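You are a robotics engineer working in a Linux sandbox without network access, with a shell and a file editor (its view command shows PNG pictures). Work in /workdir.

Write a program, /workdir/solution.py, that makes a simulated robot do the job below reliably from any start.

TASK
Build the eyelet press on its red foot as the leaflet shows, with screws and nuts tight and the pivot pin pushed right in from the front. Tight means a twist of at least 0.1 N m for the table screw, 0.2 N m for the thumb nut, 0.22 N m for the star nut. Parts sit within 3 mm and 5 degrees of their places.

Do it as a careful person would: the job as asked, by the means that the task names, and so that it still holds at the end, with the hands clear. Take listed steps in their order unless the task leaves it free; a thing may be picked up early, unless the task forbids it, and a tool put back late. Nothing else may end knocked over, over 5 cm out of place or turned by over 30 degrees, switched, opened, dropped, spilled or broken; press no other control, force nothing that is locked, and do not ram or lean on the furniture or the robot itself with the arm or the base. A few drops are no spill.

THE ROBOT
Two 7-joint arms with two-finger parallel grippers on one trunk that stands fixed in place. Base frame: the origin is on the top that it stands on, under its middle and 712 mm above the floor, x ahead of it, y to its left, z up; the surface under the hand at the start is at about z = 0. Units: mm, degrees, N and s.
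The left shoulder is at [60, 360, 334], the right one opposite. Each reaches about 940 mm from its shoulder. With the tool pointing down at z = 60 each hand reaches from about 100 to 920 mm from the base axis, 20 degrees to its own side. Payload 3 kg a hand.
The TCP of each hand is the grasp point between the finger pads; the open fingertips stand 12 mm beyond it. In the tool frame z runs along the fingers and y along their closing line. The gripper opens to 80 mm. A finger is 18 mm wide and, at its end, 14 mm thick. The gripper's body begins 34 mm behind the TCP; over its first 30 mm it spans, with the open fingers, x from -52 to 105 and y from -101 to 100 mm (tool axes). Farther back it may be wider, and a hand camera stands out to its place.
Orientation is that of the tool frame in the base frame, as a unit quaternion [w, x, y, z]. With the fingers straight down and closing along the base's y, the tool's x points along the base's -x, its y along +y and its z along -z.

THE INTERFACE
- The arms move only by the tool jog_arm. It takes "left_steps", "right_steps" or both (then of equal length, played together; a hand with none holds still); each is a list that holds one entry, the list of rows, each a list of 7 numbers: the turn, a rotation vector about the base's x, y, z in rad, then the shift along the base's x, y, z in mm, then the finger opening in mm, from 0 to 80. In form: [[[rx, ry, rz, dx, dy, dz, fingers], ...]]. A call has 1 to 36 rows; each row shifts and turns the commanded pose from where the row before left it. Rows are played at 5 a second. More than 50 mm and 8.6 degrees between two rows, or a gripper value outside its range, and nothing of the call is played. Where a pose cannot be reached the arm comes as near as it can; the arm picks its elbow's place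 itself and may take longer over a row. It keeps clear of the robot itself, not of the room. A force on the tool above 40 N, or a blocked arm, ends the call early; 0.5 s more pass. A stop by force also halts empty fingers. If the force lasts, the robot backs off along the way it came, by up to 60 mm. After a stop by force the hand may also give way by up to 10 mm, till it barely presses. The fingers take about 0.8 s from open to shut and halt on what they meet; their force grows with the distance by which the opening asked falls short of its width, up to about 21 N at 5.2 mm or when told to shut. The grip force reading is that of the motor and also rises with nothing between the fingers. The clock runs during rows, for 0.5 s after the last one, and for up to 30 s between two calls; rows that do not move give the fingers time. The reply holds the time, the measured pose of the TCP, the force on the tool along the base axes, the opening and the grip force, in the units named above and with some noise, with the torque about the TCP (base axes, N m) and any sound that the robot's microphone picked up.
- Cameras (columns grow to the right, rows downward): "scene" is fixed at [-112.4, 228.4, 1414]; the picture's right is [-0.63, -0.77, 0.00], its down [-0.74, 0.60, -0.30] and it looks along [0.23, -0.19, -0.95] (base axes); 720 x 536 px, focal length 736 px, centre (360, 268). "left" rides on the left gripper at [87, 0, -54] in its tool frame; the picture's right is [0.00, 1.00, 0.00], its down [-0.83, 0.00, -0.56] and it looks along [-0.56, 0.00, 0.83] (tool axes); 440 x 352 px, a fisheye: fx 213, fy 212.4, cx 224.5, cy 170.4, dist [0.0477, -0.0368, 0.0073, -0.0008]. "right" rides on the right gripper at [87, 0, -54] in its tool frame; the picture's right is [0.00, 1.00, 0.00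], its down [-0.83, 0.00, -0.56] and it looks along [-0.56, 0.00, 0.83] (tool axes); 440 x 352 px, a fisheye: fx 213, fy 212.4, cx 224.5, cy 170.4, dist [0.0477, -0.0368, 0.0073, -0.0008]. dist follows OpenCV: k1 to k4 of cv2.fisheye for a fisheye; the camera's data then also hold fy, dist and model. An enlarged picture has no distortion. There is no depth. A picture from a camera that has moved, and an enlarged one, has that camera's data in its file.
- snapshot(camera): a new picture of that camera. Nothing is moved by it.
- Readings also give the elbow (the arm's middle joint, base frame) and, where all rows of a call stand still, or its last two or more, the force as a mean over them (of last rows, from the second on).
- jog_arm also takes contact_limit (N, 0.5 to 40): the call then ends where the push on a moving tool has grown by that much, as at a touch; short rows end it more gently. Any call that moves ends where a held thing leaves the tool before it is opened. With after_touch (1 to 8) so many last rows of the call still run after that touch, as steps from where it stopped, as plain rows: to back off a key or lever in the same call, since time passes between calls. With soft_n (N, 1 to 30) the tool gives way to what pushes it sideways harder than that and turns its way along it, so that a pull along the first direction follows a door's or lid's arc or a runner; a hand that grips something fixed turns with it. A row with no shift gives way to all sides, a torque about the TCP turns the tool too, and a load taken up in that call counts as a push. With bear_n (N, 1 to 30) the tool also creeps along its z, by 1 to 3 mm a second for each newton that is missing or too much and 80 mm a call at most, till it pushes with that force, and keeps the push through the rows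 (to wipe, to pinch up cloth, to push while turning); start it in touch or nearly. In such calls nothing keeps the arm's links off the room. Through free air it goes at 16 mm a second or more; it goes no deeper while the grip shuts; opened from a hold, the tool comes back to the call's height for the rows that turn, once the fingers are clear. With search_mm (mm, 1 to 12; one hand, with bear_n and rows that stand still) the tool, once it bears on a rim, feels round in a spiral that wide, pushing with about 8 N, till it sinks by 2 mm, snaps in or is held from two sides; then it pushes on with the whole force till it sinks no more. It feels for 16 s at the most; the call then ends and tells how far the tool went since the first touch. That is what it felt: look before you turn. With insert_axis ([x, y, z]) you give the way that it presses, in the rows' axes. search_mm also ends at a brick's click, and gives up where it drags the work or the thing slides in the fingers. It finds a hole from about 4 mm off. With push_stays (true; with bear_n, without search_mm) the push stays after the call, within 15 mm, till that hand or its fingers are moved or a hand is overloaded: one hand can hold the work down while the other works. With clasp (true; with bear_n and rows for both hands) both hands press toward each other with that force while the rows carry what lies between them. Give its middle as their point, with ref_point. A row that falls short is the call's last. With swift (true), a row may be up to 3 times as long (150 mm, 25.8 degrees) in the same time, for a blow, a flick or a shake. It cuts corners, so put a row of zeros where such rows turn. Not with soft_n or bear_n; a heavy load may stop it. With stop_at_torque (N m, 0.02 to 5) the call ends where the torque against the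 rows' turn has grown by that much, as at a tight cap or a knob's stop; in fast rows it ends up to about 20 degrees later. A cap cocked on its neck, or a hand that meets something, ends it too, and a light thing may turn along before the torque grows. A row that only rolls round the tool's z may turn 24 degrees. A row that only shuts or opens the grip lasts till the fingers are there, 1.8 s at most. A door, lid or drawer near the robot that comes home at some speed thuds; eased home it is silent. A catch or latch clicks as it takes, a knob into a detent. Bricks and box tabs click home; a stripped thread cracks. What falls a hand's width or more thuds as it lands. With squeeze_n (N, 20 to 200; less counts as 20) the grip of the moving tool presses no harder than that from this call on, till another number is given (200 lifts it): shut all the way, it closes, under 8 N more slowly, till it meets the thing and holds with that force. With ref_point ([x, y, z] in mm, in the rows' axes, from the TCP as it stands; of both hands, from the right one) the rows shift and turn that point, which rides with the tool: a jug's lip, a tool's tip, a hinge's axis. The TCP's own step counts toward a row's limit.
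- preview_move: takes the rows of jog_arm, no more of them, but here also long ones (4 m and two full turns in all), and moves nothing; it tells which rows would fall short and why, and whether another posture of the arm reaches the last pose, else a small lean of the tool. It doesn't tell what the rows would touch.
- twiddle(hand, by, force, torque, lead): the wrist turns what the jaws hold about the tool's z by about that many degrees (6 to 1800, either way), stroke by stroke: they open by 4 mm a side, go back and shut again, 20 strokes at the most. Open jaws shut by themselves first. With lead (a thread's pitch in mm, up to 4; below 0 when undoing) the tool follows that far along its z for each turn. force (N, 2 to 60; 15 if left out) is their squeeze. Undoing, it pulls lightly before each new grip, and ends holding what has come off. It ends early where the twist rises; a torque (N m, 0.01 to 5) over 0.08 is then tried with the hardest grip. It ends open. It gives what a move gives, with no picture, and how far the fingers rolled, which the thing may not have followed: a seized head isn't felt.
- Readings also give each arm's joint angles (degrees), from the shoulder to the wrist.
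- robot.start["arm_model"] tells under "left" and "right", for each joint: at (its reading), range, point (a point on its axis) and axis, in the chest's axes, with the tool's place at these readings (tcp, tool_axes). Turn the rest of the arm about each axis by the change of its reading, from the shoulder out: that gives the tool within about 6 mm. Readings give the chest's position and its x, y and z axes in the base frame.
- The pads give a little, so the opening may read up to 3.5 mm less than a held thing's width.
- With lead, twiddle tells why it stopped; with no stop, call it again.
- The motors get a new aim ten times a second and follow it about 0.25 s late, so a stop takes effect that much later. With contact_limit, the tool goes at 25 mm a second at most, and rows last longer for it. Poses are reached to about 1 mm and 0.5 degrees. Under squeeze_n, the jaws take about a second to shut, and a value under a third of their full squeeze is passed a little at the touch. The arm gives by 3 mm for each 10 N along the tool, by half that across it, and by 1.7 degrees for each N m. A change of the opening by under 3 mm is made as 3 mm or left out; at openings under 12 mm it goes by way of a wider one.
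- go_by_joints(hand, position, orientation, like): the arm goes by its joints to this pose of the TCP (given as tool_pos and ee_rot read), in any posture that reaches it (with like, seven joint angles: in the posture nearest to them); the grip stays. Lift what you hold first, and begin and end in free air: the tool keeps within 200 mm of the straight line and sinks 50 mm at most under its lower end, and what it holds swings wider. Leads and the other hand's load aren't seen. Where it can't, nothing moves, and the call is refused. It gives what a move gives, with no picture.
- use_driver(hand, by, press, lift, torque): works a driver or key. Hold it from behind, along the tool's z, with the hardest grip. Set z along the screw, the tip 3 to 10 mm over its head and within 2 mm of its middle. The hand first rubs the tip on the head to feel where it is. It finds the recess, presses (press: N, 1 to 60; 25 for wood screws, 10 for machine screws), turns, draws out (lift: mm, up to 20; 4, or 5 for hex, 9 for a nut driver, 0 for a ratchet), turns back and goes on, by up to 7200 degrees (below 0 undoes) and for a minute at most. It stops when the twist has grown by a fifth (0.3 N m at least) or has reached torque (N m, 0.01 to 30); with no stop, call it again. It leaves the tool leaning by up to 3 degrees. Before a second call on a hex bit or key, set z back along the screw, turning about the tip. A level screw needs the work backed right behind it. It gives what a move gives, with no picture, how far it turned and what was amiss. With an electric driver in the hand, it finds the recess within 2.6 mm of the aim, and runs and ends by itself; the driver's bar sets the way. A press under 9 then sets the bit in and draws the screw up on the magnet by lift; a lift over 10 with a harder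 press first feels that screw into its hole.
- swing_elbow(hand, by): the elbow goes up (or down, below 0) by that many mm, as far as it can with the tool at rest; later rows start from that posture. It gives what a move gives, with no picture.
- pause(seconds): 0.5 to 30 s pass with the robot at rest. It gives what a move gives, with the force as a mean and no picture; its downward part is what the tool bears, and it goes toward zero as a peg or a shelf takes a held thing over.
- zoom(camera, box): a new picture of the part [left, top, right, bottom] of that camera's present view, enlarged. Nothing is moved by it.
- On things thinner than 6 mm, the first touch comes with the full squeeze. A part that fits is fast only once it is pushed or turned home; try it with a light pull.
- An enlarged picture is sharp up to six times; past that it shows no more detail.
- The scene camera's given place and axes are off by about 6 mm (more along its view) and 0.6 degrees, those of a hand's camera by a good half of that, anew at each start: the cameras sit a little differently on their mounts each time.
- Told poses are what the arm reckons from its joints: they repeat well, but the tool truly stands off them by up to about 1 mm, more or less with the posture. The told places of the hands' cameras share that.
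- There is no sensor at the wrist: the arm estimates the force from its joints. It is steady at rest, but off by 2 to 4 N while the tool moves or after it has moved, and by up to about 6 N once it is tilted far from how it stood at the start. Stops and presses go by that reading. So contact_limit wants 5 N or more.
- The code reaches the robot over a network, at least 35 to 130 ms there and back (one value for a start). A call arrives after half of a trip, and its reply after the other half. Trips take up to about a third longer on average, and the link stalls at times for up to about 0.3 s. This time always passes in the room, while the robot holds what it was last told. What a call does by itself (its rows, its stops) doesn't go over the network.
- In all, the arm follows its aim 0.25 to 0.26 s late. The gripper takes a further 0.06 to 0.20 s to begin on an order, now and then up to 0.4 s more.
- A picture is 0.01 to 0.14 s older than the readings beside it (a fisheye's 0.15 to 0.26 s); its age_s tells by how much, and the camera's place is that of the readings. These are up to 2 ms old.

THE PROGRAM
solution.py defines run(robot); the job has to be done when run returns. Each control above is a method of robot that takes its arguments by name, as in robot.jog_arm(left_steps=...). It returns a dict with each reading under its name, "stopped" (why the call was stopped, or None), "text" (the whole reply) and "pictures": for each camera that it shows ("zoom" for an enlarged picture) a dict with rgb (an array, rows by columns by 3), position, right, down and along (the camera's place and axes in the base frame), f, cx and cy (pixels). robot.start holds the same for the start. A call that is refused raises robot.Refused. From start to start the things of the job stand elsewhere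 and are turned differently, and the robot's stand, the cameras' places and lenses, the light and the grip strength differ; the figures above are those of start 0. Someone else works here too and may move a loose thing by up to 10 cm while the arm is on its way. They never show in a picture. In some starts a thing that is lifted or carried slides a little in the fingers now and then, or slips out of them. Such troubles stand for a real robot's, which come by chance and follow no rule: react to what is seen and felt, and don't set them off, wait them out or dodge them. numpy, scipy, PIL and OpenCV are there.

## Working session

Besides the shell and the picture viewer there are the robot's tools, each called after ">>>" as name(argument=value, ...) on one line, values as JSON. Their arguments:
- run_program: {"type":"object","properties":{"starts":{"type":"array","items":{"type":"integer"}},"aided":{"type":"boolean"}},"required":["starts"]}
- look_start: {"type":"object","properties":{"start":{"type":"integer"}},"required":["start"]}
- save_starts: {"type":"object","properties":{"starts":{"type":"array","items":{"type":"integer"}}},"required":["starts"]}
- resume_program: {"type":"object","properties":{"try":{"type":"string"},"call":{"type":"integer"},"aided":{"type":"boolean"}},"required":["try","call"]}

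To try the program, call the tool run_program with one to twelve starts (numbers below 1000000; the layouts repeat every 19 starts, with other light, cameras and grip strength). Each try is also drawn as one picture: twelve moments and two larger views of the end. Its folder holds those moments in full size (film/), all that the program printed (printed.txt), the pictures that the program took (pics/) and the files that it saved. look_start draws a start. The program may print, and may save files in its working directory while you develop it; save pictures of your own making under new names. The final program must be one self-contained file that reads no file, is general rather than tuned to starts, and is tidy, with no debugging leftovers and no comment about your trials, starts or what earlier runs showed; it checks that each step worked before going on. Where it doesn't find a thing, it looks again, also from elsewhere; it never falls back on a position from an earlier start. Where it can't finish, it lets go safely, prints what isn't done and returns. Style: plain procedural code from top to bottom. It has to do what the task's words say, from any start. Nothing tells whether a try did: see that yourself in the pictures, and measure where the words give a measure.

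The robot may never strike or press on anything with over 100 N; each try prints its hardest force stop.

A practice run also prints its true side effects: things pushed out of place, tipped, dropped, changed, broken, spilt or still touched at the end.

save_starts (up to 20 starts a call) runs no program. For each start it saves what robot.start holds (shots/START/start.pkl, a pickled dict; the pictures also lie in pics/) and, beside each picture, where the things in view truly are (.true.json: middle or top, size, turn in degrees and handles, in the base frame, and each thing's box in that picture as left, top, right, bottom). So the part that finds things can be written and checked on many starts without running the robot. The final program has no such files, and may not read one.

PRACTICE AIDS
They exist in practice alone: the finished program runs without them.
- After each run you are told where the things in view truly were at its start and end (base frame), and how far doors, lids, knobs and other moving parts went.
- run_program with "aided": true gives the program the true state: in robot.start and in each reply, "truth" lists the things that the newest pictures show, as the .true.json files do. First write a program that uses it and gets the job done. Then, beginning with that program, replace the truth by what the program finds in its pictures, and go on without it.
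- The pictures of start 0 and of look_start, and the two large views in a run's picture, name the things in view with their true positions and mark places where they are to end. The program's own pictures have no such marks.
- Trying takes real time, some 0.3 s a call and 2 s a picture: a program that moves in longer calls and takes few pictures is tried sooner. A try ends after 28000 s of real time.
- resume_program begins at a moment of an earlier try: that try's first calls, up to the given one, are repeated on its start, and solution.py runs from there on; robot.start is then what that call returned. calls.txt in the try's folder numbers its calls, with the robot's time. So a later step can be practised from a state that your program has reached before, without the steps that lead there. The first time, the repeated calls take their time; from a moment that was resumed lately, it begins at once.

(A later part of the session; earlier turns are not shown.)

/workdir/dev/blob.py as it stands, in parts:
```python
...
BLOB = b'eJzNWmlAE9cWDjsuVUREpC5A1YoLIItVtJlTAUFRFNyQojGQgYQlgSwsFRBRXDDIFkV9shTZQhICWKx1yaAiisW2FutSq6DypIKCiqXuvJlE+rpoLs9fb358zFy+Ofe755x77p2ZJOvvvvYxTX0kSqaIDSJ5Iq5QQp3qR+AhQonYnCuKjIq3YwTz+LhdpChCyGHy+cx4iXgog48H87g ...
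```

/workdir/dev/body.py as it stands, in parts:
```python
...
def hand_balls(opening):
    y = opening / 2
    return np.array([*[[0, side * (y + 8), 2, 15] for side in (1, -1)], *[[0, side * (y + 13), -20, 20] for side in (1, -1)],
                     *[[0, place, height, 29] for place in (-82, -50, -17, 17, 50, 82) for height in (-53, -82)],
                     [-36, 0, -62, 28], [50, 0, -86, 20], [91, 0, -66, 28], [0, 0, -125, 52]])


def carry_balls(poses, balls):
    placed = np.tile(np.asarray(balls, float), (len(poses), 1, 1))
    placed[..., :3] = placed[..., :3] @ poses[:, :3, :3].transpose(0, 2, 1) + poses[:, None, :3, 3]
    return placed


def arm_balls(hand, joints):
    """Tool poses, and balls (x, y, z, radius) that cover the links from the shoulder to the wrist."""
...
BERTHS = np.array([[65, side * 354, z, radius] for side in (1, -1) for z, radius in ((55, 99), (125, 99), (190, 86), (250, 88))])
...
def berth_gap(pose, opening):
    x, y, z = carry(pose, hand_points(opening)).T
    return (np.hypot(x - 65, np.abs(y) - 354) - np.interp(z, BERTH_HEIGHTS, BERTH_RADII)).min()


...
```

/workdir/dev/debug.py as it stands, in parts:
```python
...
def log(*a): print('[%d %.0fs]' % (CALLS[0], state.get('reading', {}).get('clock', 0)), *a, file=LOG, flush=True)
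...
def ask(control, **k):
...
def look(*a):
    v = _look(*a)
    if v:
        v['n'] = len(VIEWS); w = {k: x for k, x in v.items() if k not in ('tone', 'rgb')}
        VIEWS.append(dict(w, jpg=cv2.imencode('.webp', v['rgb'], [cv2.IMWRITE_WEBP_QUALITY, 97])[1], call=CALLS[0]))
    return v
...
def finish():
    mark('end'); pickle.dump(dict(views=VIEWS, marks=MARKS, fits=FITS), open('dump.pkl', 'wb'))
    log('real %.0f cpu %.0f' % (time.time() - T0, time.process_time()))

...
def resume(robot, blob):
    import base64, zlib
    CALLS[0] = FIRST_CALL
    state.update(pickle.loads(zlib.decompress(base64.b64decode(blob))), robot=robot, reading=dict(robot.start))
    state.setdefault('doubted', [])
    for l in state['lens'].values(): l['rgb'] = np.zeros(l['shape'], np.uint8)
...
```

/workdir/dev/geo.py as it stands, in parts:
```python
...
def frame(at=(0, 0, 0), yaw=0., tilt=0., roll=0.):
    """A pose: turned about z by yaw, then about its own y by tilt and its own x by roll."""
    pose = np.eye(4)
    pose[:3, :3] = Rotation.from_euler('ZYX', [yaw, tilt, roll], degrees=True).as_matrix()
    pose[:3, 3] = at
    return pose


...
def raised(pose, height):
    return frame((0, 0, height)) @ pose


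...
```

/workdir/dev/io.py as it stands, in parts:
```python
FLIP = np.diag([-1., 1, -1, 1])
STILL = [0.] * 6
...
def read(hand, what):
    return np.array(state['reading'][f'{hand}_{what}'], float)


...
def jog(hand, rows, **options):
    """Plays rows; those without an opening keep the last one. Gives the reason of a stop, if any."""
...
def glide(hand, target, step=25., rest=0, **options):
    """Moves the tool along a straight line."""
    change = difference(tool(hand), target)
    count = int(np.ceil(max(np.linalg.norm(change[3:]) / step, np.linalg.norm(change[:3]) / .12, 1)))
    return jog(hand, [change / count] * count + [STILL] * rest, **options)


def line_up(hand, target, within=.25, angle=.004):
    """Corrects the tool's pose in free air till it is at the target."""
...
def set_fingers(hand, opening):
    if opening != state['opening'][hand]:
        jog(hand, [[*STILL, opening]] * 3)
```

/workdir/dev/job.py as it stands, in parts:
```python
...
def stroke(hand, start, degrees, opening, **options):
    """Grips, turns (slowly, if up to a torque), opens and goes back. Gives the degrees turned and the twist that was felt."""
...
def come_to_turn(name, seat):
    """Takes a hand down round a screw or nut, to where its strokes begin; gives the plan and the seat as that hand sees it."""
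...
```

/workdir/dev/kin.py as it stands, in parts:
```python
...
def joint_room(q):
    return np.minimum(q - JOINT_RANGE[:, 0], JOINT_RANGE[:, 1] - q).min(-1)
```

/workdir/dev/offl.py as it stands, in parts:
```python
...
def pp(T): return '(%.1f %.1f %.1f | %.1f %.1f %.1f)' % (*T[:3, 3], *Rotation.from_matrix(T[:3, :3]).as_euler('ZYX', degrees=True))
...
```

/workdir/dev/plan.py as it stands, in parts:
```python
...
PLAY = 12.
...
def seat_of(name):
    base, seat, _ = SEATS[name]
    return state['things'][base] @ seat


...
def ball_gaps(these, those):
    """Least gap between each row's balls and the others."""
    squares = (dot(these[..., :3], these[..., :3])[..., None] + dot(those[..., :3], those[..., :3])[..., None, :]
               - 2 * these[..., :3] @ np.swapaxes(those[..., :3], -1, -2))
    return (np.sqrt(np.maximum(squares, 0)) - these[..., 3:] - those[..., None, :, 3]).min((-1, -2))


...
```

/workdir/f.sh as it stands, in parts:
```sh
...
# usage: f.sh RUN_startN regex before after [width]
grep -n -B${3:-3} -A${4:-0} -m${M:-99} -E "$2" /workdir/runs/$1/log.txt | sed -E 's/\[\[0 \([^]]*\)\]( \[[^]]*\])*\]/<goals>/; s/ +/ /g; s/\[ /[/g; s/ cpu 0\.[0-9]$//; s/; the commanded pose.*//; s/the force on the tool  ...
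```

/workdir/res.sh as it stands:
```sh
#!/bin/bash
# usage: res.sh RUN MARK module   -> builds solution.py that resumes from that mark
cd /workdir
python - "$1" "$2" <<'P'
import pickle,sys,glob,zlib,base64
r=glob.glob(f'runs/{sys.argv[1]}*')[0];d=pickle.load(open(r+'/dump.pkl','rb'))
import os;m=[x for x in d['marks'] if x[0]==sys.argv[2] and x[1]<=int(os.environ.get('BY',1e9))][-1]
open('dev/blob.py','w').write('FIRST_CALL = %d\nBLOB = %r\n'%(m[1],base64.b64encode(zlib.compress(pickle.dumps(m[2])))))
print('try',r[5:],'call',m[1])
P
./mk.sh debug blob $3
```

```bash
cd /workdir && sed -n '226,231p;297,330p' runs/062_start111/log.txt | sed -E 's/\[\[0 \([^]]*\)\]( \[[^]]*\])*\]/<goals>/; s/ +/ /g; s/<function [^>]*>//g' | grep -v "None cpu" | cut -c1-200; echo 109; sed -n '/MARK mount spring/,/MARK mount collar/p' runs/062_start109/log.txt | sed -E 's/\[\[0 \([^]]*\)\]( \[[^]]*\])*\]/<goals>/; s/ +/ /g; s/<function [^>]*>//g; s/; the commanded pose.*//; s/the force on the tool changed by as much as was asked/contact/' | grep -v "sight [34]\." | cut -c1-190
```

```text
[724 1058s] push_home right anvil (333.6 165.6 41.9 | 60.0 0.0 179.9) [-0. -0. -1.] -> True cpu 0.0
[724 1058s] left 0.2735542580305719
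[729 1067s] fit anvil [255, 256] d [-0.22 0.45 0.25] [-0.17 0.12 0.01] score 0.70 sight 1.72
[729 1067s] MARK mount anvil
[934 1267s] fit lever [342, 358, 372, 387, 402] d [ 0.08 -0.29 0. ] [-0. -0. 0.12] score 0.51 sight 4.23
[934 1267s] plan_move guide <dict> <32> {limit=55 anyhow=False} -> <right tilt 52 cost 21 54 wait 0 at (225.5 388.4 16.8 | -50.3 52.0 -0.0) top [280. 333. 158.]> cpu 5.9
[934 1267s] plan_move guide <dict> <goals> [(0.0 0.0 0.0 | 0.0 0.0 0.0)] 26.50  55 -> <left tilt -15 cost 3 16 wait 0 at (380.0 -360.0 15.7 | -90.0 -15.0 0.0) top [ 380. -360. 161.]> cpu 19.1
[934 1267s] plan_move spring <dict> <32> {limit=55 anyhow=False} -> <right tilt -15 cost 16 26 wait 30 at (210.1 324.1 24.2 | 135.0 -15.0 0.0) top [265. 269. 166.]> cpu 13.3
[934 1267s] plan_move guide <dict> <32> {limit=55 anyhow=False} -> <right tilt 52 cost 21 54 wait 0 at (225.5 388.4 16.8 | -50.3 52.0 -0.0) top [280. 333. 158.]> cpu 6.1
[934 1267s] plan_move guide <dict> <goals> [(0.0 0.0 0.0 | 0.0 0.0 0.0)] 26.50  55 -> <left tilt -15 cost 3 16 wait 0 at (380.0 -360.0 15.7 | -90.0 -15.0 0.0) top [ 380. -360. 161.]> cpu 22.1
[942 1308s] fit spring [409] d [-0.47 1.45 0.01] [-0. -0. -0.02] score 0.40 sight 1.00
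[944 1315s] fit spring [410] d [-0.07 0.39 0. ] [-0. -0. -0.03] score 0.49 sight 0.67
[948 1322s] fit spring [411] hold d [ 0.11 -0.01 0. ] [-0. -0.02 0. ] score 0.30 sight 0.30
[955 1337s] fit spring [412] hold d [ 0.36 0.01 -0.07] [0. 0.84 0. ] score 0.39 sight 0.62
[956 1343s] bring right <65> -> <right tilt -15 cost 1 0 wait 30 at (499.7 -319.7 23.7 | 135.0 -15.1 -0.0) top [ 500. -320. 169.]> cpu 0.4
[957 1347s] > jog_arm stopped in row 16 (right hand): the force on the tool changed by as much as was asked; the commanded pose now lies on the row's line, as far along as the tool got
[962 1356s] fit spring [413, 414] d [ 1.44 -1.21 0.01] [0. 0. 0.66] score 0.41 sight 2.00
[962 1356s] make_room guide <goals> 55 .any_plan_for at 0x7fd511bb1940> -> True cpu 129.3
109
[1753 2501s] MARK mount spring
[1753 2501s] plan_move collar <dict> <24> [(0.0 0.0 0.0 | 0.0 0.0 0.0)] 25.50  36 -> <right tilt -30 cost 23 33 wait 30 at (187.9 334.2 17.9 | 176.7 -28.8 0.8) top [188. 212. 226.]> cpu 3.4
[1758 2511s] fit collar [657] d [ 0.34 -2.88 -0.01] [0. 0. 0.] score 0.59 sight 1.00
[1761 2521s] fit collar [658] d [ 3.82 0.83 -0.04] [-0. 0. -0.02] score 0.51 sight 1.00
[1767 2530s] fit collar [659] hold d [-0.11 -0. -0.01] [ 0. 0.06 -0. ] score 0.31 sight 0.68
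[1770 2543s] take collar <right tilt -30 cost 23 33 wait 30 at (187.9 334.2 17.9 | 176.7 -28.8 0.8) top [188. 212. 226.]> -> None cpu 0.2
[1770 2543s] MARK held collar
[1775 2549s] fit collar [660] hold d [-0.05 0. 0.68] [-0. -0.15 -0. ] score 0.38 sight 0.73
[1776 2552s] bring right <24> [(0.0 0.0 0.0 | 0.0 0.0 0.0)] 25.50 -> <right tilt -30 cost 1 0 wait 30 at (333.4 -52.0 118.5 | 59.6 -30.1 0.0) top [333. -52. 184.]> cpu 0.6
[1779 2554s] fit collar [662] hold d [-0.05 0. 0.44] [-0. -0.2 -0. ] score 0.35 sight 0.73
[1779 2554s] fit collar [661, 662] hold d [-0.08 -0. -0.01] [0.01 0.04 0. ] score 0.28 sight 1.36
[1780 2554s] fit foot [661, 662, 663] d [-0.02 -0.13 -0.02] [ 0. -0. -0.16] score 0.43 sight 0.16
[1785 2560s] aim right collar (0.0 -0.0 -0.0 | 150.0 0.0 0.0) [-0. -0. -1.] -> (333.0 -52.2 118.4 | -120.6 30.2 180.0) cpu 0.3
[1786 2562s] > jog_arm stopped in row 4 (right hand): contact
[1786 2562s] stuck, left 21.5
[1787 2579s] > jog_arm the right tool went since the first touch: [0.0, 0.5, -0.5]
[1787 2579s] pushed, left 21.2
[1788 2580s] > jog_arm stopped in row 3 (right hand): contact
[1788 2580s] stuck, left 21.4
[1789 2584s] pushed, left 21.2
[1790 2585s] > jog_arm stopped in row 3 (right hand): contact
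[1790 2585s] stuck, left 21.3
[1791 2589s] pushed, left 21.1
[1792 2590s] > jog_arm stopped in row 2 (right hand): contact
[1792 2590s] stuck, left 21.1
[1793 2594s] pushed, left 21.0
[1794 2595s] > jog_arm stopped in row 3 (right hand): contact
[1794 2595s] push_home right collar (333.0 -52.2 118.4 | -120.6 30.2 180.0) [-0. -0. -1.] -> False cpu 0.0
[1795 2596s] TROUBLE mount collar the collar did not go home
[1795 2596s] MARK trouble
[1807 2616s] fit spring [664, 665] d [ 0.38 2.1 -2.97] [ 0. -0.22 0.06] score 0.42 sight 1.41
[1807 2616s] MARK mount spring
[1807 2616s] MARK held collar
[1815 2633s] fit collar [666] hold d [ 0.11 -0. -1.22] [ 0. 0.41 -0. ] score 0.27 sight 0.63
[1815 2633s] fit collar [666] hold d [0.01 0. 0. ] [-0. 0.02 0. ] score 0.19 sight 0.68
[1815 2633s] SLID collar (-0.6 -0.0 -1.1 | -0.0 0.4 0.0)
[1816 2636s] bring right <24> [(0.0 0.0 0.0 | 0.0 0.0 0.0)] 25.50 -> <right tilt -30 cost 9 0 wait -45 at (333.3 -52.1 118.5 | 59.5 -30.2 0.0) top [333. -52. 184.]> cpu 1.3
[1819 2637s] fit collar [668] hold d [0.03 0. 0.25] [-0. 0.14 0. ] score 0.35 sight 0.59
[1819 2637s] fit collar [667, 668] hold d [0.06 0. 0.01] [ 0. -0.01 0. ] score 0.31 sight 1.20
[1820 2637s] fit foot [667, 668, 669] d [ 0.12 -0.16 -0.02] [ 0. -0. -0.11] score 0.43 sight 0.17
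[1826 2645s] aim right collar (0.0 -0.0 -0.0 | 150.0 0.0 0.0) [-0. -0. -1.] -> (333.2 -52.2 117.2 | -120.6 30.6 180.0) cpu 0.3
[1827 2647s] > jog_arm stopped in row 4 (right hand): contact
[1827 2647s] stuck, left 22.0
[1828 2664s] > jog_arm the right tool went since the first touch: [1.0, -3.6, 0.2]
[1828 2664s] pushed, left 22.4
[1829 2665s] > jog_arm stopped in row 3 (right hand): contact
[1829 2665s] stuck, left 22.0
[1830 2669s] pushed, left 22.2
[1831 2670s] > jog_arm stopped in row 3 (right hand): contact
[1831 2670s] stuck, left 22.1
[1832 2674s] pushed, left 22.1
[1833 2675s] > jog_arm stopped in row 3 (right hand): contact
[1833 2675s] stuck, left 22.0
[1834 2679s] pushed, left 21.9
[1835 2680s] > jog_arm stopped in row 3 (right hand): contact
[1835 2680s] push_home right collar (333.2 -52.2 117.2 | -120.6 30.6 180.0) [-0. -0. -1.] -> False cpu 0.0
[1836 2680s] TROUBLE mount collar the collar did not go home
[1836 2680s] MARK trouble
[1842 2691s] fit collar [670] hold d [ 0.03 -0. -0.88] [-0. 0.12 -0. ] score 0.39 sight 0.60
[1843 2697s] bring right <64> -> <right tilt -31 cost 31 0 wait -45 at (319.3 220.0 15.3 | 180.0 -30.6 0.0) top [319. 220. 160.]> cpu 1.1
[1844 2700s] > jog_arm stopped in row 16 (right hand): contact
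[1849 2710s] fit collar [671, 672] d [-8.56 -0.7 0.04] [-0. -0. -0.33] score 0.63 sight 2.00
[1849 2710s] set_down right <64> -> None cpu 1.2
[1940 2749s] fit spring [682, 698, 741, 712, 727] d [ 0.12 1.1 -0. ] [-0. -0. -0.] score 0.48 sight 2.94
[1940 2749s] fit star [675, 707, 693, 737, 722] d [ 0.2 0.34 -0.01] [-0. 0. 0.08] score 0.56 sight 5.00
[1940 2749s] MARK search collar
[1940 2749s] found collar (310.3 221.9 0.3 | -0.0 0.0 -0.0) 0.58 0.34 0.31 0.30 0.28 0.28 0.25 0.23 0.22 0.20
[1951 2769s] found collar (310.3 220.7 -1.0 | -0.1 0.0 0.0) 0.60
[1951 2769s] EXAMINE collar [310.26 221.94 4.27] views 748 750 0.52 (310.6 220.8 0.0 | -0.1 0.0 0.0) 0.51 (310.2 220.6 0.4 | -0.1 0.8 -1.3)
[1951 2769s] RESULT collar ('(310.6 220.8 0.0 | 101.9 -0.0 0.0)', array([310.56, 220.84, 4. ]))
[1951 2769s] refresh -> None cpu 9.3
[1962 2791s] fit spring [751, 752] d [-0.03 2.03 -3.28] [0. 0.11 0.03] score 0.45 sight 1.41
[1962 2791s] MARK mount spring
[1962 2791s] plan_move collar <dict> <24> [(0.0 0.0 0.0 | 0.0 0.0 0.0)] 25.50  36 -> <right tilt 0 cost 2 6 wait -45 at (310.6 220.8 13.2 | 86.9 -0.0 0.0) top [311. 221. 158.]> cpu 26.5
[1970 2835s] fit collar [753] d [-0.36 -0.65 -0. ] [ 0. -0. -0.01] score 0.64 sight 1.00
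[1972 2841s] fit collar [754] d [-0.33 -0.86 -0.01] [-0. -0. 0.01] score 0.76 sight 1.00
[1981 2854s] fit collar [755] hold d [-0.16 0.08 -0. ] [-0.01 -0.03 0. ] score 0.41 sight 0.53
[1983 2862s] take collar <right tilt 0 cost 2 6 wait -45 at (310.6 220.8 13.2 | 86.9 -0.0 0.0) top [311. 221. 158.]> -> None cpu 0.3
[1983 2862s] MARK held collar
[1987 2867s] fit collar [756] hold d [ 0.15 0.04 -0.51] [-0. 0.88 0. ] score 0.62 sight 0.53
[1988 2870s] bring right <24> [(0.0 0.0 0.0 | 0.0 0.0 0.0)] 25.50 -> <right tilt -0 cost 1 0 wait -45 at (333.0 -52.5 114.8 | 134.6 -0.3 -0.0) top [333. -53. 180.]> cpu 0.3
[1991 2871s] fit collar [758] hold d [ 0.07 0.07 -0.86] [-0.01 0.54 0. ] score 0.73 sight 0.52
[1991 2871s] fit collar [757, 758] hold d [-1.03 0.17 -0.03] [-0.03 0.01 0. ] score 0.75 sight 1.04
[1992 2871s] fit foot [757, 758, 759] d [ 0.16 -0.16 -0.01] [0. 0. 0.01] score 0.34 sight 0.23
[1998 2879s] aim right collar (0.0 -0.0 -0.0 | -135.0 0.0 0.0) [-0. -0. -1.] -> (334.1 -53.3 114.8 | -45.4 0.3 -180.0) cpu 0.4
[1999 2882s] > jog_arm stopped in row 14 (right hand): contact
[1999 2882s] push_home right collar (334.1 -53.3 114.8 | -45.4 0.3 -180.0) [-0. -0. -1.] -> True cpu 0.0
[1999 2882s] left 1.229308002983558
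[2004 2889s] fit collar [760, 761] d [0.32 0.39 0.17] [-1.75 -0.65 0.01] score 0.80 sight 1.60
[2004 2889s] MARK mount collar
```

```bash
cd /workdir && echo 112; sed -n '/MARK run_down star/,/MARK mount lever/p' runs/062_start112/log.txt | sed -E 's/\[\[0 \([^]]*\)\]( \[[^]]*\])*\]/<goals>/; s/ +/ /g; s/<function [^>]*>//g; s/; the commanded pose.*//; s/the force on the tool changed by as much as was asked/contact/' | grep -v "sight [34]\.\|None cpu" | cut -c1-190
```

```text
112
[1634 2820s] MARK run_down star
[1634 2820s] plan_move lever <dict> <goals> [(0.0 0.0 0.0 | 0.0 0.0 0.0)] 31.00  36 -> <right tilt 30 cost 8 19 wait 0 at (50.1 -614.5 26.9 | -134.8 31.7 -0.9) top [ 234. -798. 156.]> cpu 19
[1644 2856s] fit lever [375] d [ 4.92 -4.69 -0.04] [ 0. -0. 0.44] score 0.26 sight 1.00
[1647 2869s] fit lever [376] d [-3.85 3.19 -0. ] [-0. -0. -0.48] score 0.38 sight 0.78
[1647 2869s] fit lever [375, 376] d [-0.95 1.04 0.79] [ 0.13 -0.14 0.24] score 0.22 sight 1.65
[1656 2882s] fit lever [377] hold d [-0.21 0.24 -0.01] [0. 0.01 0.13] score 0.32 sight 0.25
[1659 2896s] MARK held lever
[1664 2904s] fit lever [378] hold d [0.08 0.08 3.45] [-0. 0.04 0.03] score 0.47 sight 0.24
[1664 2904s] fit lever [378] hold d [ 0.06 -0.01 -0.01] [-0. 0.01 -0.01] score 0.42 sight 0.25
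[1665 2907s] bring right <goals> [(0.0 0.0 0.0 | 0.0 0.0 0.0)] 31.00 -> <right tilt 30 cost 3 0 wait 0 at (334.3 -226.5 155.0 | 90.1 30.0 -0.0) top [ 334. -227. 226.]> cpu 0.2
[1668 2908s] fit lever [380] hold d [0.14 0.03 4.4 ] [-0. -0.1 0.01] score 0.44 sight 0.24
[1668 2908s] fit lever [380] hold d [0.08 0.02 0.01] [-0. -0. 0.01] score 0.40 sight 0.25
[1668 2908s] fit lever [379, 380] hold d [0.35 0.13 0.01] [-0. -0.01 0.05] score 0.39 sight 0.25
[1669 2908s] fit arm [379, 380, 381] d [ 0.72 -0.05 -0.43] [-0.23 -0.06 -0.66] score 0.49 sight 0.55
[1675 2916s] aim right lever (0.0 0.0 -0.0 | -0.0 0.0 -0.0) [-0. -0. -1.] -> (335.1 -225.9 154.5 | -90.5 -30.2 -179.9) cpu 0.3
[1676 2919s] > jog_arm stopped in row 13 (right hand): contact
[1676 2919s] stuck, left 6.9
[1677 2923s] pushed, left 6.8
[1678 2924s] > jog_arm stopped in row 3 (right hand): contact
[1678 2924s] stuck, left 7.0
[1679 2928s] pushed, left 6.8
[1680 2929s] > jog_arm stopped in row 2 (right hand): contact
[1680 2929s] stuck, left 6.9
[1681 2933s] pushed, left 6.9
[1682 2934s] > jog_arm stopped in row 2 (right hand): contact
[1682 2934s] push_home right lever (335.1 -225.9 154.5 | -90.5 -30.2 -179.9) [-0. -0. -1.] -> False cpu 0.0
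[1683 2936s] TROUBLE mount lever the lever did not go home
[1683 2936s] MARK trouble
[1685 2939s] MARK held lever
[1688 2941s] fit lever [382] hold d [-0.19 0.13 1.79] [-0. -0.13 0.05] score 0.51 sight 0.24
[1688 2941s] fit lever [382] hold d [-0.07 0.08 -0. ] [-0. 0. 0.03] score 0.45 sight 0.25
[1689 2944s] bring right <goals> [(0.0 0.0 0.0 | 0.0 0.0 0.0)] 31.00 -> <right tilt 30 cost 3 0 wait 0 at (334.4 -226.2 155.0 | 90.2 30.0 -0.0) top [ 334. -226. 226.]> cpu 0.1
[1692 2945s] fit lever [384] hold d [-0.22 0.12 4.36] [-0. -0.18 0.05] score 0.44 sight 0.24
[1692 2945s] fit lever [384] hold d [-0.09 0.07 0.02] [-0. -0.01 0.03] score 0.38 sight 0.25
[1692 2945s] fit lever [383, 384] hold d [-0.37 0.12 0.02] [-0. -0.02 0.05] score 0.41 sight 0.25
[1693 2945s] fit arm [383, 384, 385] d [ 0.42 -0.05 -0.29] [-0.17 0.08 -0.57] score 0.46 sight 0.57
[1699 2953s] aim right lever (0.0 0.0 -0.0 | -0.0 0.0 -0.0) [-0. -0. -1.] -> (335.1 -226.4 154.6 | -90.3 -30.2 179.9) cpu 0.3
[1700 2957s] > jog_arm stopped in row 14 (right hand): contact
[1700 2957s] stuck, left 6.8
[1701 2961s] pushed, left 6.7
[1702 2962s] > jog_arm stopped in row 3 (right hand): contact
[1702 2962s] stuck, left 6.7
[1703 2966s] pushed, left 6.7
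[1704 2967s] > jog_arm stopped in row 3 (right hand): contact
[1704 2967s] stuck, left 6.7
[1705 2971s] pushed, left 6.8
[1706 2972s] > jog_arm stopped in row 3 (right hand): contact
[1706 2972s] push_home right lever (335.1 -226.4 154.6 | -90.3 -30.2 179.9) [-0. -0. -1.] -> False cpu 0.0
[1707 2974s] TROUBLE mount lever the lever did not go home
[1707 2974s] MARK trouble
[1713 2985s] fit lever [386] hold d [-0.08 0.23 2.14] [-0. -0.25 0.1 ] score 0.46 sight 0.24
[1713 2985s] fit lever [386] hold d [ 0.02 0.17 -0. ] [0. 0.01 0.08] score 0.47 sight 0.25
[1714 2991s] bring right <64> -> <right tilt 30 cost 31 0 wait 0 at (240.2 39.0 20.9 | 90.2 31.3 -0.0) top [240. 39. 166.]> cpu 1.7
[1715 2994s] > jog_arm stopped in row 13 (right hand): contact
[1720 3004s] fit lever [387, 388] d [ 0.34 -0.54 -0. ] [ 0. 0. -0.01] score 0.53 sight 1.83
[1793 3040s] plan_move lever <dict> <goals> [(0.0 0.0 0.0 | 0.0 0.0 0.0)] 31.00  36 -> <left tilt 15 cost 1 9 wait -45 at (240.2 39.6 19.0 | -90.0 13.6 0.3) top [240. 40. 164.]> cpu 6.0
[1799 3054s] fit lever [447] d [ 1.26 3.62 -0.01] [0. 0. 0.08] score 0.52 sight 1.00
[1801 3060s] fit lever [448] d [ 0.14 0.22 -0.03] [0. 0. 0.07] score 0.54 sight 1.00
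[1801 3060s] fit lever [447, 448] d [-0.12 -0.19 -0.47] [ 0.01 0. -0.06] score 0.58 sight 2.00
[1810 3073s] fit lever [449] hold d [-0.08 0.04 -0. ] [-0.01 -0. 0.09] score 0.57 sight 0.24
[1812 3080s] MARK held lever
[1818 3089s] fit lever [450] hold d [-0.07 0.04 1.45] [-0. -0.12 0.01] score 0.58 sight 0.26
[1818 3089s] fit lever [450] hold d [-0.04 0.03 -0.01] [-0.01 -0.01 0.02] score 0.56 sight 0.25
[1819 3092s] bring left <goals> [(0.0 0.0 0.0 | 0.0 0.0 0.0)] 31.00 -> <left tilt 15 cost 8 0 wait 30 at (334.1 -225.2 153.9 | -89.9 15.2 -0.0) top [ 334. -225. 225.]> cpu 0.4
[1822 3094s] fit lever [452] hold d [-0.13 0.03 0.97] [-0.01 -0.19 0.04] score 0.46 sight 0.26
[1822 3094s] fit lever [451, 452] hold d [-0.08 0.07 -0. ] [-0.01 -0. 0.01] score 0.44 sight 0.23
[1823 3094s] fit arm [451, 452, 453] d [0.63 0.08 0.02] [ 0.02 -0.09 -0.23] score 0.00 sight 0.00
[1829 3101s] aim left lever (0.0 0.0 -0.0 | -0.0 0.0 -0.0) [-0. -0. -1.] -> (334.6 -225.0 154.0 | 89.9 -15.2 179.9) cpu 0.3
[1830 3106s] > jog_arm stopped in row 17 (left hand): contact
[1830 3106s] push_home left lever (334.6 -225.0 154.0 | 89.9 -15.2 179.9) [-0. -0. -1.] -> True cpu 0.0
[1830 3106s] left -0.36829190710008675
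[1835 3112s] fit lever [454, 455] d [ 0.89 -0.17 0.01] [-0.16 0.4 -0.22] score 0.68 sight 2.00
[1835 3112s] MARK mount lever
```

```bash
cd /workdir && cat > dev/e20.py <<'P'
def run(robot):
    resume(robot, BLOB)
    try:
        name = 'thumb'; home = seat_of(name)
        plan, seat = come_to_turn(name, home); hand, opening = plan['hand'], plan['width'] + PLAY
        def fine(tag, start, n=16, step=3, **o):
            line_up(hand, start, .7, .01); t0 = read(hand, 'ft_torque')[2]
            jog(hand, [[*STILL, 0]], **o); jog(hand, [STILL] * 3); T = [read(hand, 'ft_torque')[2]]; W = [read(hand, 'width')]; g = read(hand, 'grip_force')
            for _ in range(n):
                jog(hand, [[0, 0, -np.radians(step), 0, 0, 0], STILL, STILL, STILL]); T.append(read(hand, 'ft_torque')[2]); W.append(read(hand, 'width'))
            f = read(hand, 'ft_force')
            jog(hand, [[*STILL, opening], STILL, STILL, STILL]); t1 = read(hand, 'ft_torque')[2]
            print(tag, 'grip', g, 'idle', t0, t1, 'f', f - read(hand, 'ft_force'), '\n  T', ' '.join('%.2f' % (t - t1) for t in T), '\n  W', ' '.join('%.1f' % w for w in W))
            glide(hand, start, rest=1)
        s = plan['start']
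        fine('air', raised(s, 12), 8)
        fine('plain', s)
        fine('sq200', s, squeeze_n=200)
        fine('low', raised(s, -1.5))
        fine('x+5', s @ frame((5, 0, 0)))
        fine('x+8', s @ frame((8, 0, 0)))
        fine('y+2', s @ frame((0, 2.5, 0)))
        fine('fine', s, 24, 1)
        line_up(hand, s, .7, .01)
        for tq in (.25, .35, .5):
            r = ask('twiddle', hand=hand, by=60, torque=tq); print([l for l in r['text'].split('\n') if not l.startswith(('left', 'right', 'chest', 'clock'))])
            set_fingers(hand, opening + 3); line_up(hand, s, .7, .01)
    except Exception: log(traceback.format_exc()); print(traceback.format_exc())
    finish()
P
./res.sh 062_start114 "run_down thumb" e20; cat > tmp/sc.py <<'P'
exec(open('dev/offl.py').read())
q=np.array([[-63.5, -60.3, 94.4, 173.7, 86.3, 74.3, -195.1]])
P,L=arm_balls('left',q);print(joint_room(q),pp(P[0]@FLIP),berth_gap(P[0],60))
G=carry_balls(P,hand_balls(60))[0]
for i in range(10,L.shape[1]): print(i,L[0,i],'%.0f %.0f'%(ball_gaps(L[0,i][None],L[0,:6]),ball_gaps(L[0,i][None],BERTHS)))
print(ball_gaps(G,L[0,:6]),ball_gaps(G,BERTHS))
P
python tmp/sc.py; grep -n "def joint_room" -A6 dev/kin.py; grep -n "LIMITS\|RANGE" dev/kin.py | head -3
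```

```text
try 062_start114 call 1078
2390 /workdir/solution.py
[0.3] (270.6 341.3 70.3 | -140.6 -14.9 -0.1) 50.275982561673686
10 [106.89  71.74 454.1   64.  ] 52 199
11 [142.21 115.62 421.28  62.  ] 57 154
12 [197.71 144.83 386.76  56.  ] 69 139
13 [254.01 173.46 352.17  46.  ] 78 147
14 [293.37 214.4  319.01  46.  ] 80 142
15 [324.17 260.49 287.02  56.  ] 82 134
16 [262.83 305.06 292.17  58.  ] 10 62
17 [318.7  380.57 304.22  54.  ] 70 119
18 [309.75 373.28 260.73  54.  ] 71 104
19 [300.8  365.98 217.24  54.  ] 82 96
93.83110538403824 46.512154552470946
79:def joint_room(q):
80-    return np.minimum(q - JOINT_RANGE[:, 0], JOINT_RANGE[:, 1] - q).min(-1)
3:JOINT_RANGE = np.array([[-164., 164], [-99, 99], [-164, 164], [6, 174], [-164, 164], [-33, 179], [-209, 119]])
80:    return np.minimum(q - JOINT_RANGE[:, 0], JOINT_RANGE[:, 1] - q).min(-1)
```

>>> resume_program(try="062_start114", call=1078)

```text
start 114: the program ran to its end; ended at 1860 s after 116 calls; force stops 0; side effects: none; picture: runs/063_start114/film.png
truly, at the start (base frame, mm): press table middle [210.0, 265.0, 4.0], turned 10.0 degrees; eyelet anvil middle [362.0, -200.0, 17.0], turned 131.0 degrees; edge guide middle [218.0, 109.0, 9.0], turned 87.0 degrees; spacer tube middle [340.0, 147.0, 30.0], turned 178.0 degrees; press arm middle [91.0, 177.0, 39.0], turned 126.0 degrees; clamp collar middle [397.0, 121.0, 4.0], turned -113.0 degrees; return spring middle [450.0, 142.0, 13.0], turned 111.0 degrees; press ram middle [413.0, -403.0, 52.0], turned -84.0 degrees; press lever middle [306.0, -518.0, 11.0], turned 23.0 degrees; pivot pin middle [317.0, -410.0, 20.0], turned -84.0 degrees; table screw middle [399.0, -259.0, 19.0], turned -84.0 degrees; table screw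 middle [403.0, -301.0, 19.0], turned -84.0 degrees; thumb nut middle [187.0, -267.0, 8.0], turned -87.0 degrees; star nut middle [186.0, -352.0, 8.0], turned -65.0 degrees; desk fan vanes middle [414.0, 343.0, 265.0], turned to 0.0 degrees (shut 0.0, open 180.0); desk fan plug middle [685.0, 130.0, 160.0], turned -90.0 degrees
truly, at the end (base frame, mm): press table middle [334.0, -36.0, 24.0], turned 90.0 degrees; eyelet anvil middle [334.0, -36.0, 25.0], turned 146.0 degrees; edge guide middle [334.0, -94.0, 29.0], turned -92.0 degrees; spacer tube middle [340.0, 147.0, 30.0], turned 178.0 degrees; press arm middle [91.0, 177.0, 39.0], turned 126.0 degrees; clamp collar middle [397.0, 121.0, 4.0], turned -113.0 degrees; return spring middle [450.0, 142.0, 13.0], turned 111.0 degrees; press ram middle [413.0, -403.0, 52.0], turned -84.0 degrees; press lever middle [306.0, -518.0, 11.0], turned 23.0 degrees; pivot pin middle [317.0, -410.0, 20.0], turned -84.0 degrees; table screw middle [334.0, -7.0, 21.0], turned -149.0 degrees; table screw middle [334.0, -63.0, 21.0], turned -46.0 degrees; thumb nut middle [334.0, -98.0, 38.0], turned 69.0 degrees; star nut middle [186.0, -352.0, 8.0], turned -65.0 degrees; cross screwdriver middle [201.0, -129.0, 15.0], turned -94.0 degrees; leaflet middle [571.0, -148.0, 133.0], turned -94.0 degrees
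truly, parts that move: desk fan vanes turns from 0 (shut) to 180 (open) degrees: 0 at the start, 0 to 0 on the way, 0 at the end; desk fan speed dial turns from 0 (shut) to 120 (open) degrees: 0 at the start, 0 to 0 on the way, 0 at the end
air grip 22.7 idle 0.07 0.05 f [ 0.   0.1 -0.1] 
  T 0.01 -0.10 -0.06 0.07 0.06 0.07 -0.06 -0.09 0.00 
  W 0.0 0.0 0.0 0.0 0.0 0.0 0.0 0.0 0.0
plain grip 29.0 idle 0.16 0.11 f [-0.5 -0.8  0. ] 
  T 0.00 -0.03 0.04 0.02 0.00 0.05 0.20 -0.03 -0.10 0.00 -0.05 -0.04 0.01 0.16 0.25 0.20 0.23 
  W 24.4 24.2 24.2 24.2 24.4 24.4 24.6 24.6 24.6 24.6 24.4 24.2 24.2 24.2 24.2 24.4 24.6
sq200 grip 28.4 idle 0.15 0.12 f [-4.9  0.5  0.9] 
  T 0.00 -0.24 -0.07 0.18 0.12 0.09 0.07 0.03 -0.01 -0.04 -0.02 -0.15 -0.02 0.16 0.18 0.17 0.24 
  W 24.4 24.2 24.2 24.2 24.2 24.4 24.6 24.6 24.6 24.6 24.4 24.2 24.2 24.2 24.2 24.2 24.6
low grip 29.4 idle 0.06 0.04 f [-0.9 -1.9  3.4] 
  T -0.02 0.12 0.05 0.11 0.27 0.23 0.23 0.22 0.12 0.11 0.06 0.19 -0.20 0.25 0.16 0.15 0.25 
  W 24.6 24.2 24.2 24.2 24.2 24.4 24.6 24.6 24.6 24.6 24.6 24.4 24.2 24.2 24.2 24.4 24.2
x+5 grip 29.4 idle -0.03 0.05 f [-11.8 -18.    5.2] 
  T -0.11 0.09 0.04 -0.11 -0.03 0.07 0.17 0.09 0.24 0.22 0.34 0.21 0.17 0.37 0.43 0.33 0.23 
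  W 24.6 24.6 24.4 24.2 24.0 24.2 24.2 24.2 24.4 24.6 24.6 24.2 24.0 23.8 23.8 23.8 23.3
Traceback (most recent call last):
  File "solution.py", line 2382, in run
    fine('x+8', s @ frame((8, 0, 0)))
    ~~~~^^^^^^^^^^^^^^^^^^^^^^^^^^^^^
  File "solution.py", line 2368, in fine
    line_up(hand, start, .7, .01); t0 = read(hand, 'ft_torque')[2]
    ~~~~~~~^^^^^^^^^^^^^^^^^^^^^^
  File "solution.py", line 679, in line_up
    raise Trouble('the hand met something while lining up')
<run_path>.Trouble: the hand met something while lining up
```

```bash
cd /workdir && cat > dev/e20.py <<'P'
def run(robot):
    resume(robot, BLOB)
    try:
        name = 'thumb'; home = seat_of(name)
        plan, seat = come_to_turn(name, home); hand, opening = plan['hand'], plan['width'] + PLAY
        def ang():
            t = [x for x in ask('snapshot', camera=hand)['truth'] if x['name'] == 'thumb nut']
            return [v for k, v in t[0].items() if 'turn' in k or 'yaw' in k][0] if t else None
        s = plan['start']
        print([x for x in ask('snapshot', camera=hand)['truth'] if x['name'] == 'thumb nut'])
        look(hand, seat[:3, 3] + [0, 0, 10], 22)
        for k in range(5): print('plain', '%.0f %.2f' % stroke(hand, s, 60, opening, stop_at_torque=.55), ang())
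        for tq in (.2, .25, .3, .35, .4, .45):
            print('thr', tq, 'nut', *['%.0f' % stroke(hand, s, 60, opening, stop_at_torque=tq)[0] for _ in range(3)], ang())
        for tq in (.1, .15, .2, .25):
            print('thr', tq, 'air', *['%.0f' % stroke(hand, raised(s, 12), 60, opening, stop_at_torque=tq)[0] for _ in range(3)])
        for k in range(2): print('fast', '%.0f %.2f' % stroke(hand, s, 60, opening), ang())
        for x in (4, 6, 8, 9.5):
            for k in range(2):
                a = s @ frame((x, 0, 0)); line_up(hand, a, .7, .01); jog(hand, [[*STILL, 0]]); w = read(hand, 'width')
                st = jog(hand, [[0, 0, -np.radians(3), 0, 0, 0]] * 20, stop_at_torque=.55, ref_point=(s - a)[:3, 3].tolist()); f = read(hand, 'ft_force'); t = read(hand, 'ft_torque')[2]
                jog(hand, [[*STILL, opening + 10], STILL, STILL]); print('off', x, w, st and st[:40], f - read(hand, 'ft_force'), '%.2f' % (t - read(hand, 'ft_torque')[2]), ang()); glide(hand, s, rest=2)
        for k in range(2):
            glide(hand, s @ frame(yaw=50), rest=1); jog(hand, [[*STILL, 0]]); jog(hand, [[0, 0, np.radians(5), 0, 0, 0]] * 10); jog(hand, [[*STILL, opening], STILL]); print('undo', ang())
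        for k in range(2):
            line_up(hand, s, .7, .01); jog(hand, [[*STILL, 0]]); R = []
            for _ in range(16):
                jog(hand, [[0, 0, -np.radians(4), 0, 0, 0]]); R.append('%.2f@%s' % (read(hand, 'ft_torque')[2], ang()))
            jog(hand, [[*STILL, opening], STILL]); print(*R); glide(hand, s, rest=1)
    except Exception: log(traceback.format_exc()); print(traceback.format_exc())
    finish()
P
./res.sh 062_start114 "run_down thumb" e20
```

```text
try 062_start114 call 1078
2392 /workdir/solution.py
```

>>> resume_program(try="062_start114", call=1078, aided=true)

```text
start 114: the program ran to its end; ended at 2086 s after 222 calls; force stops 2, the hardest at 50 N; side effects: none; picture: runs/064_start114/film.png
truly, at the start (base frame, mm): press table middle [210.0, 265.0, 4.0], turned 10.0 degrees; eyelet anvil middle [362.0, -200.0, 17.0], turned 131.0 degrees; edge guide middle [218.0, 109.0, 9.0], turned 87.0 degrees; spacer tube middle [340.0, 147.0, 30.0], turned 178.0 degrees; press arm middle [91.0, 177.0, 39.0], turned 126.0 degrees; clamp collar middle [397.0, 121.0, 4.0], turned -113.0 degrees; return spring middle [450.0, 142.0, 13.0], turned 111.0 degrees; press ram middle [413.0, -403.0, 52.0], turned -84.0 degrees; press lever middle [306.0, -518.0, 11.0], turned 23.0 degrees; pivot pin middle [317.0, -410.0, 20.0], turned -84.0 degrees; table screw middle [399.0, -259.0, 19.0], turned -84.0 degrees; table screw middle [403.0, -301.0, 19.0], turned -84.0 degrees; thumb nut middle [187.0, -267.0, 8.0], turned -87.0 degrees; star nut middle [186.0, -352.0, 8.0], turned -65.0 degrees; desk fan vanes middle [414.0, 343.0, 265.0], turned to 0.0 degrees (shut 0.0, open 180.0); desk fan plug middle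 [685.0, 130.0, 160.0], turned -90.0 degrees
truly, at the end (base frame, mm): press table middle [334.0, -36.0, 24.0], turned 90.0 degrees; eyelet anvil middle [334.0, -36.0, 25.0], turned 146.0 degrees; edge guide middle [334.0, -94.0, 29.0], turned -92.0 degrees; spacer tube middle [340.0, 147.0, 30.0], turned 178.0 degrees; press arm middle [91.0, 177.0, 39.0], turned 126.0 degrees; clamp collar middle [397.0, 121.0, 4.0], turned -113.0 degrees; return spring middle [450.0, 142.0, 13.0], turned 111.0 degrees; pivot pin middle [317.0, -410.0, 20.0], turned -84.0 degrees; table screw middle [334.0, -7.0, 21.0], turned -149.0 degrees; table screw middle [334.0, -63.0, 21.0], turned -46.0 degrees; thumb nut middle [334.0, -98.0, 38.0], turned 65.0 degrees; star nut middle [186.0, -352.0, 8.0], turned -65.0 degrees; cross screwdriver middle [201.0, -129.0, 15.0], turned -94.0 degrees; leaflet middle [571.0, -148.0, 133.0], turned -94.0 degrees; parts holder middle [354.0, -336.0, 18.0], turned -84.0 degrees; desk fan vanes middle [414.0, 343.0, 265.0], turned to 0.0 degrees (shut 0.0, open 180.0)
truly, parts that move: desk fan vanes turns from 0 (shut) to 180 (open) degrees: 0 at the start, 0 to 0 on the way, 0 at the end; desk fan speed dial turns from 0 (shut) to 120 (open) degrees: 0 at the start, 0 to 0 on the way, 0 at the end
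[{'name': 'thumb nut', 'centre': [334.0, -98.0, 38.0], 'size': [26.0, 26.0, 16.0], 'yaw': 79.0, 'tilt': 0, 'foot_top_z': [30.0, 46.0]}]
plain 60 -0.03 78.0
plain 60 0.01 78.0
plain 60 0.06 77.0
plain 60 0.02 76.0
plain 60 0.12 76.0
thr 0.2 nut 10 11 10 76.0
thr 0.25 nut 12 8 12 76.0
thr 0.3 nut 13 13 14 75.0
thr 0.35 nut 12 60 18 74.0
thr 0.4 nut 16 13 59 71.0
thr 0.45 nut 21 59 60 69.0
thr 0.1 air 9 60 60
thr 0.15 air 60 10 60
thr 0.2 air 60 60 60
thr 0.25 air 60 60 60
fast 60 -0.01 69.0
fast 60 0.21 69.0
off 4 24.6 None [-2.4 -8.5  2.3] 0.14 67.0
off 4 24.6 None [-1.7 -7.8  1.8] 0.27 66.0
off 6 24.6 None [ -5.  -22.5   4.4] 0.19 65.0
off 6 24.6 None [ -6.4 -18.7   3.3] 0.14 65.0
off 8 24.2 stopped in row 15 (right hand): the forc [-0.1 -1.7  0.8] 0.01 65.0
off 8 24.2 stopped in row 15 (right hand): the forc [ 1.4 -3.6  0.4] -0.16 65.0
Traceback (most recent call last):
  File "solution.py", line 2381, in run
    a = s @ frame((x, 0, 0)); line_up(hand, a, .7, .01); jog(hand, [[*STILL, 0]]); w = read(hand, 'width')
                              ~~~~~~~^^^^^^^^^^^^^^^^^^
  File "solution.py", line 679, in line_up
    raise Trouble('the hand met something while lining up')
<run_path>.Trouble: the hand met something while lining up
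```

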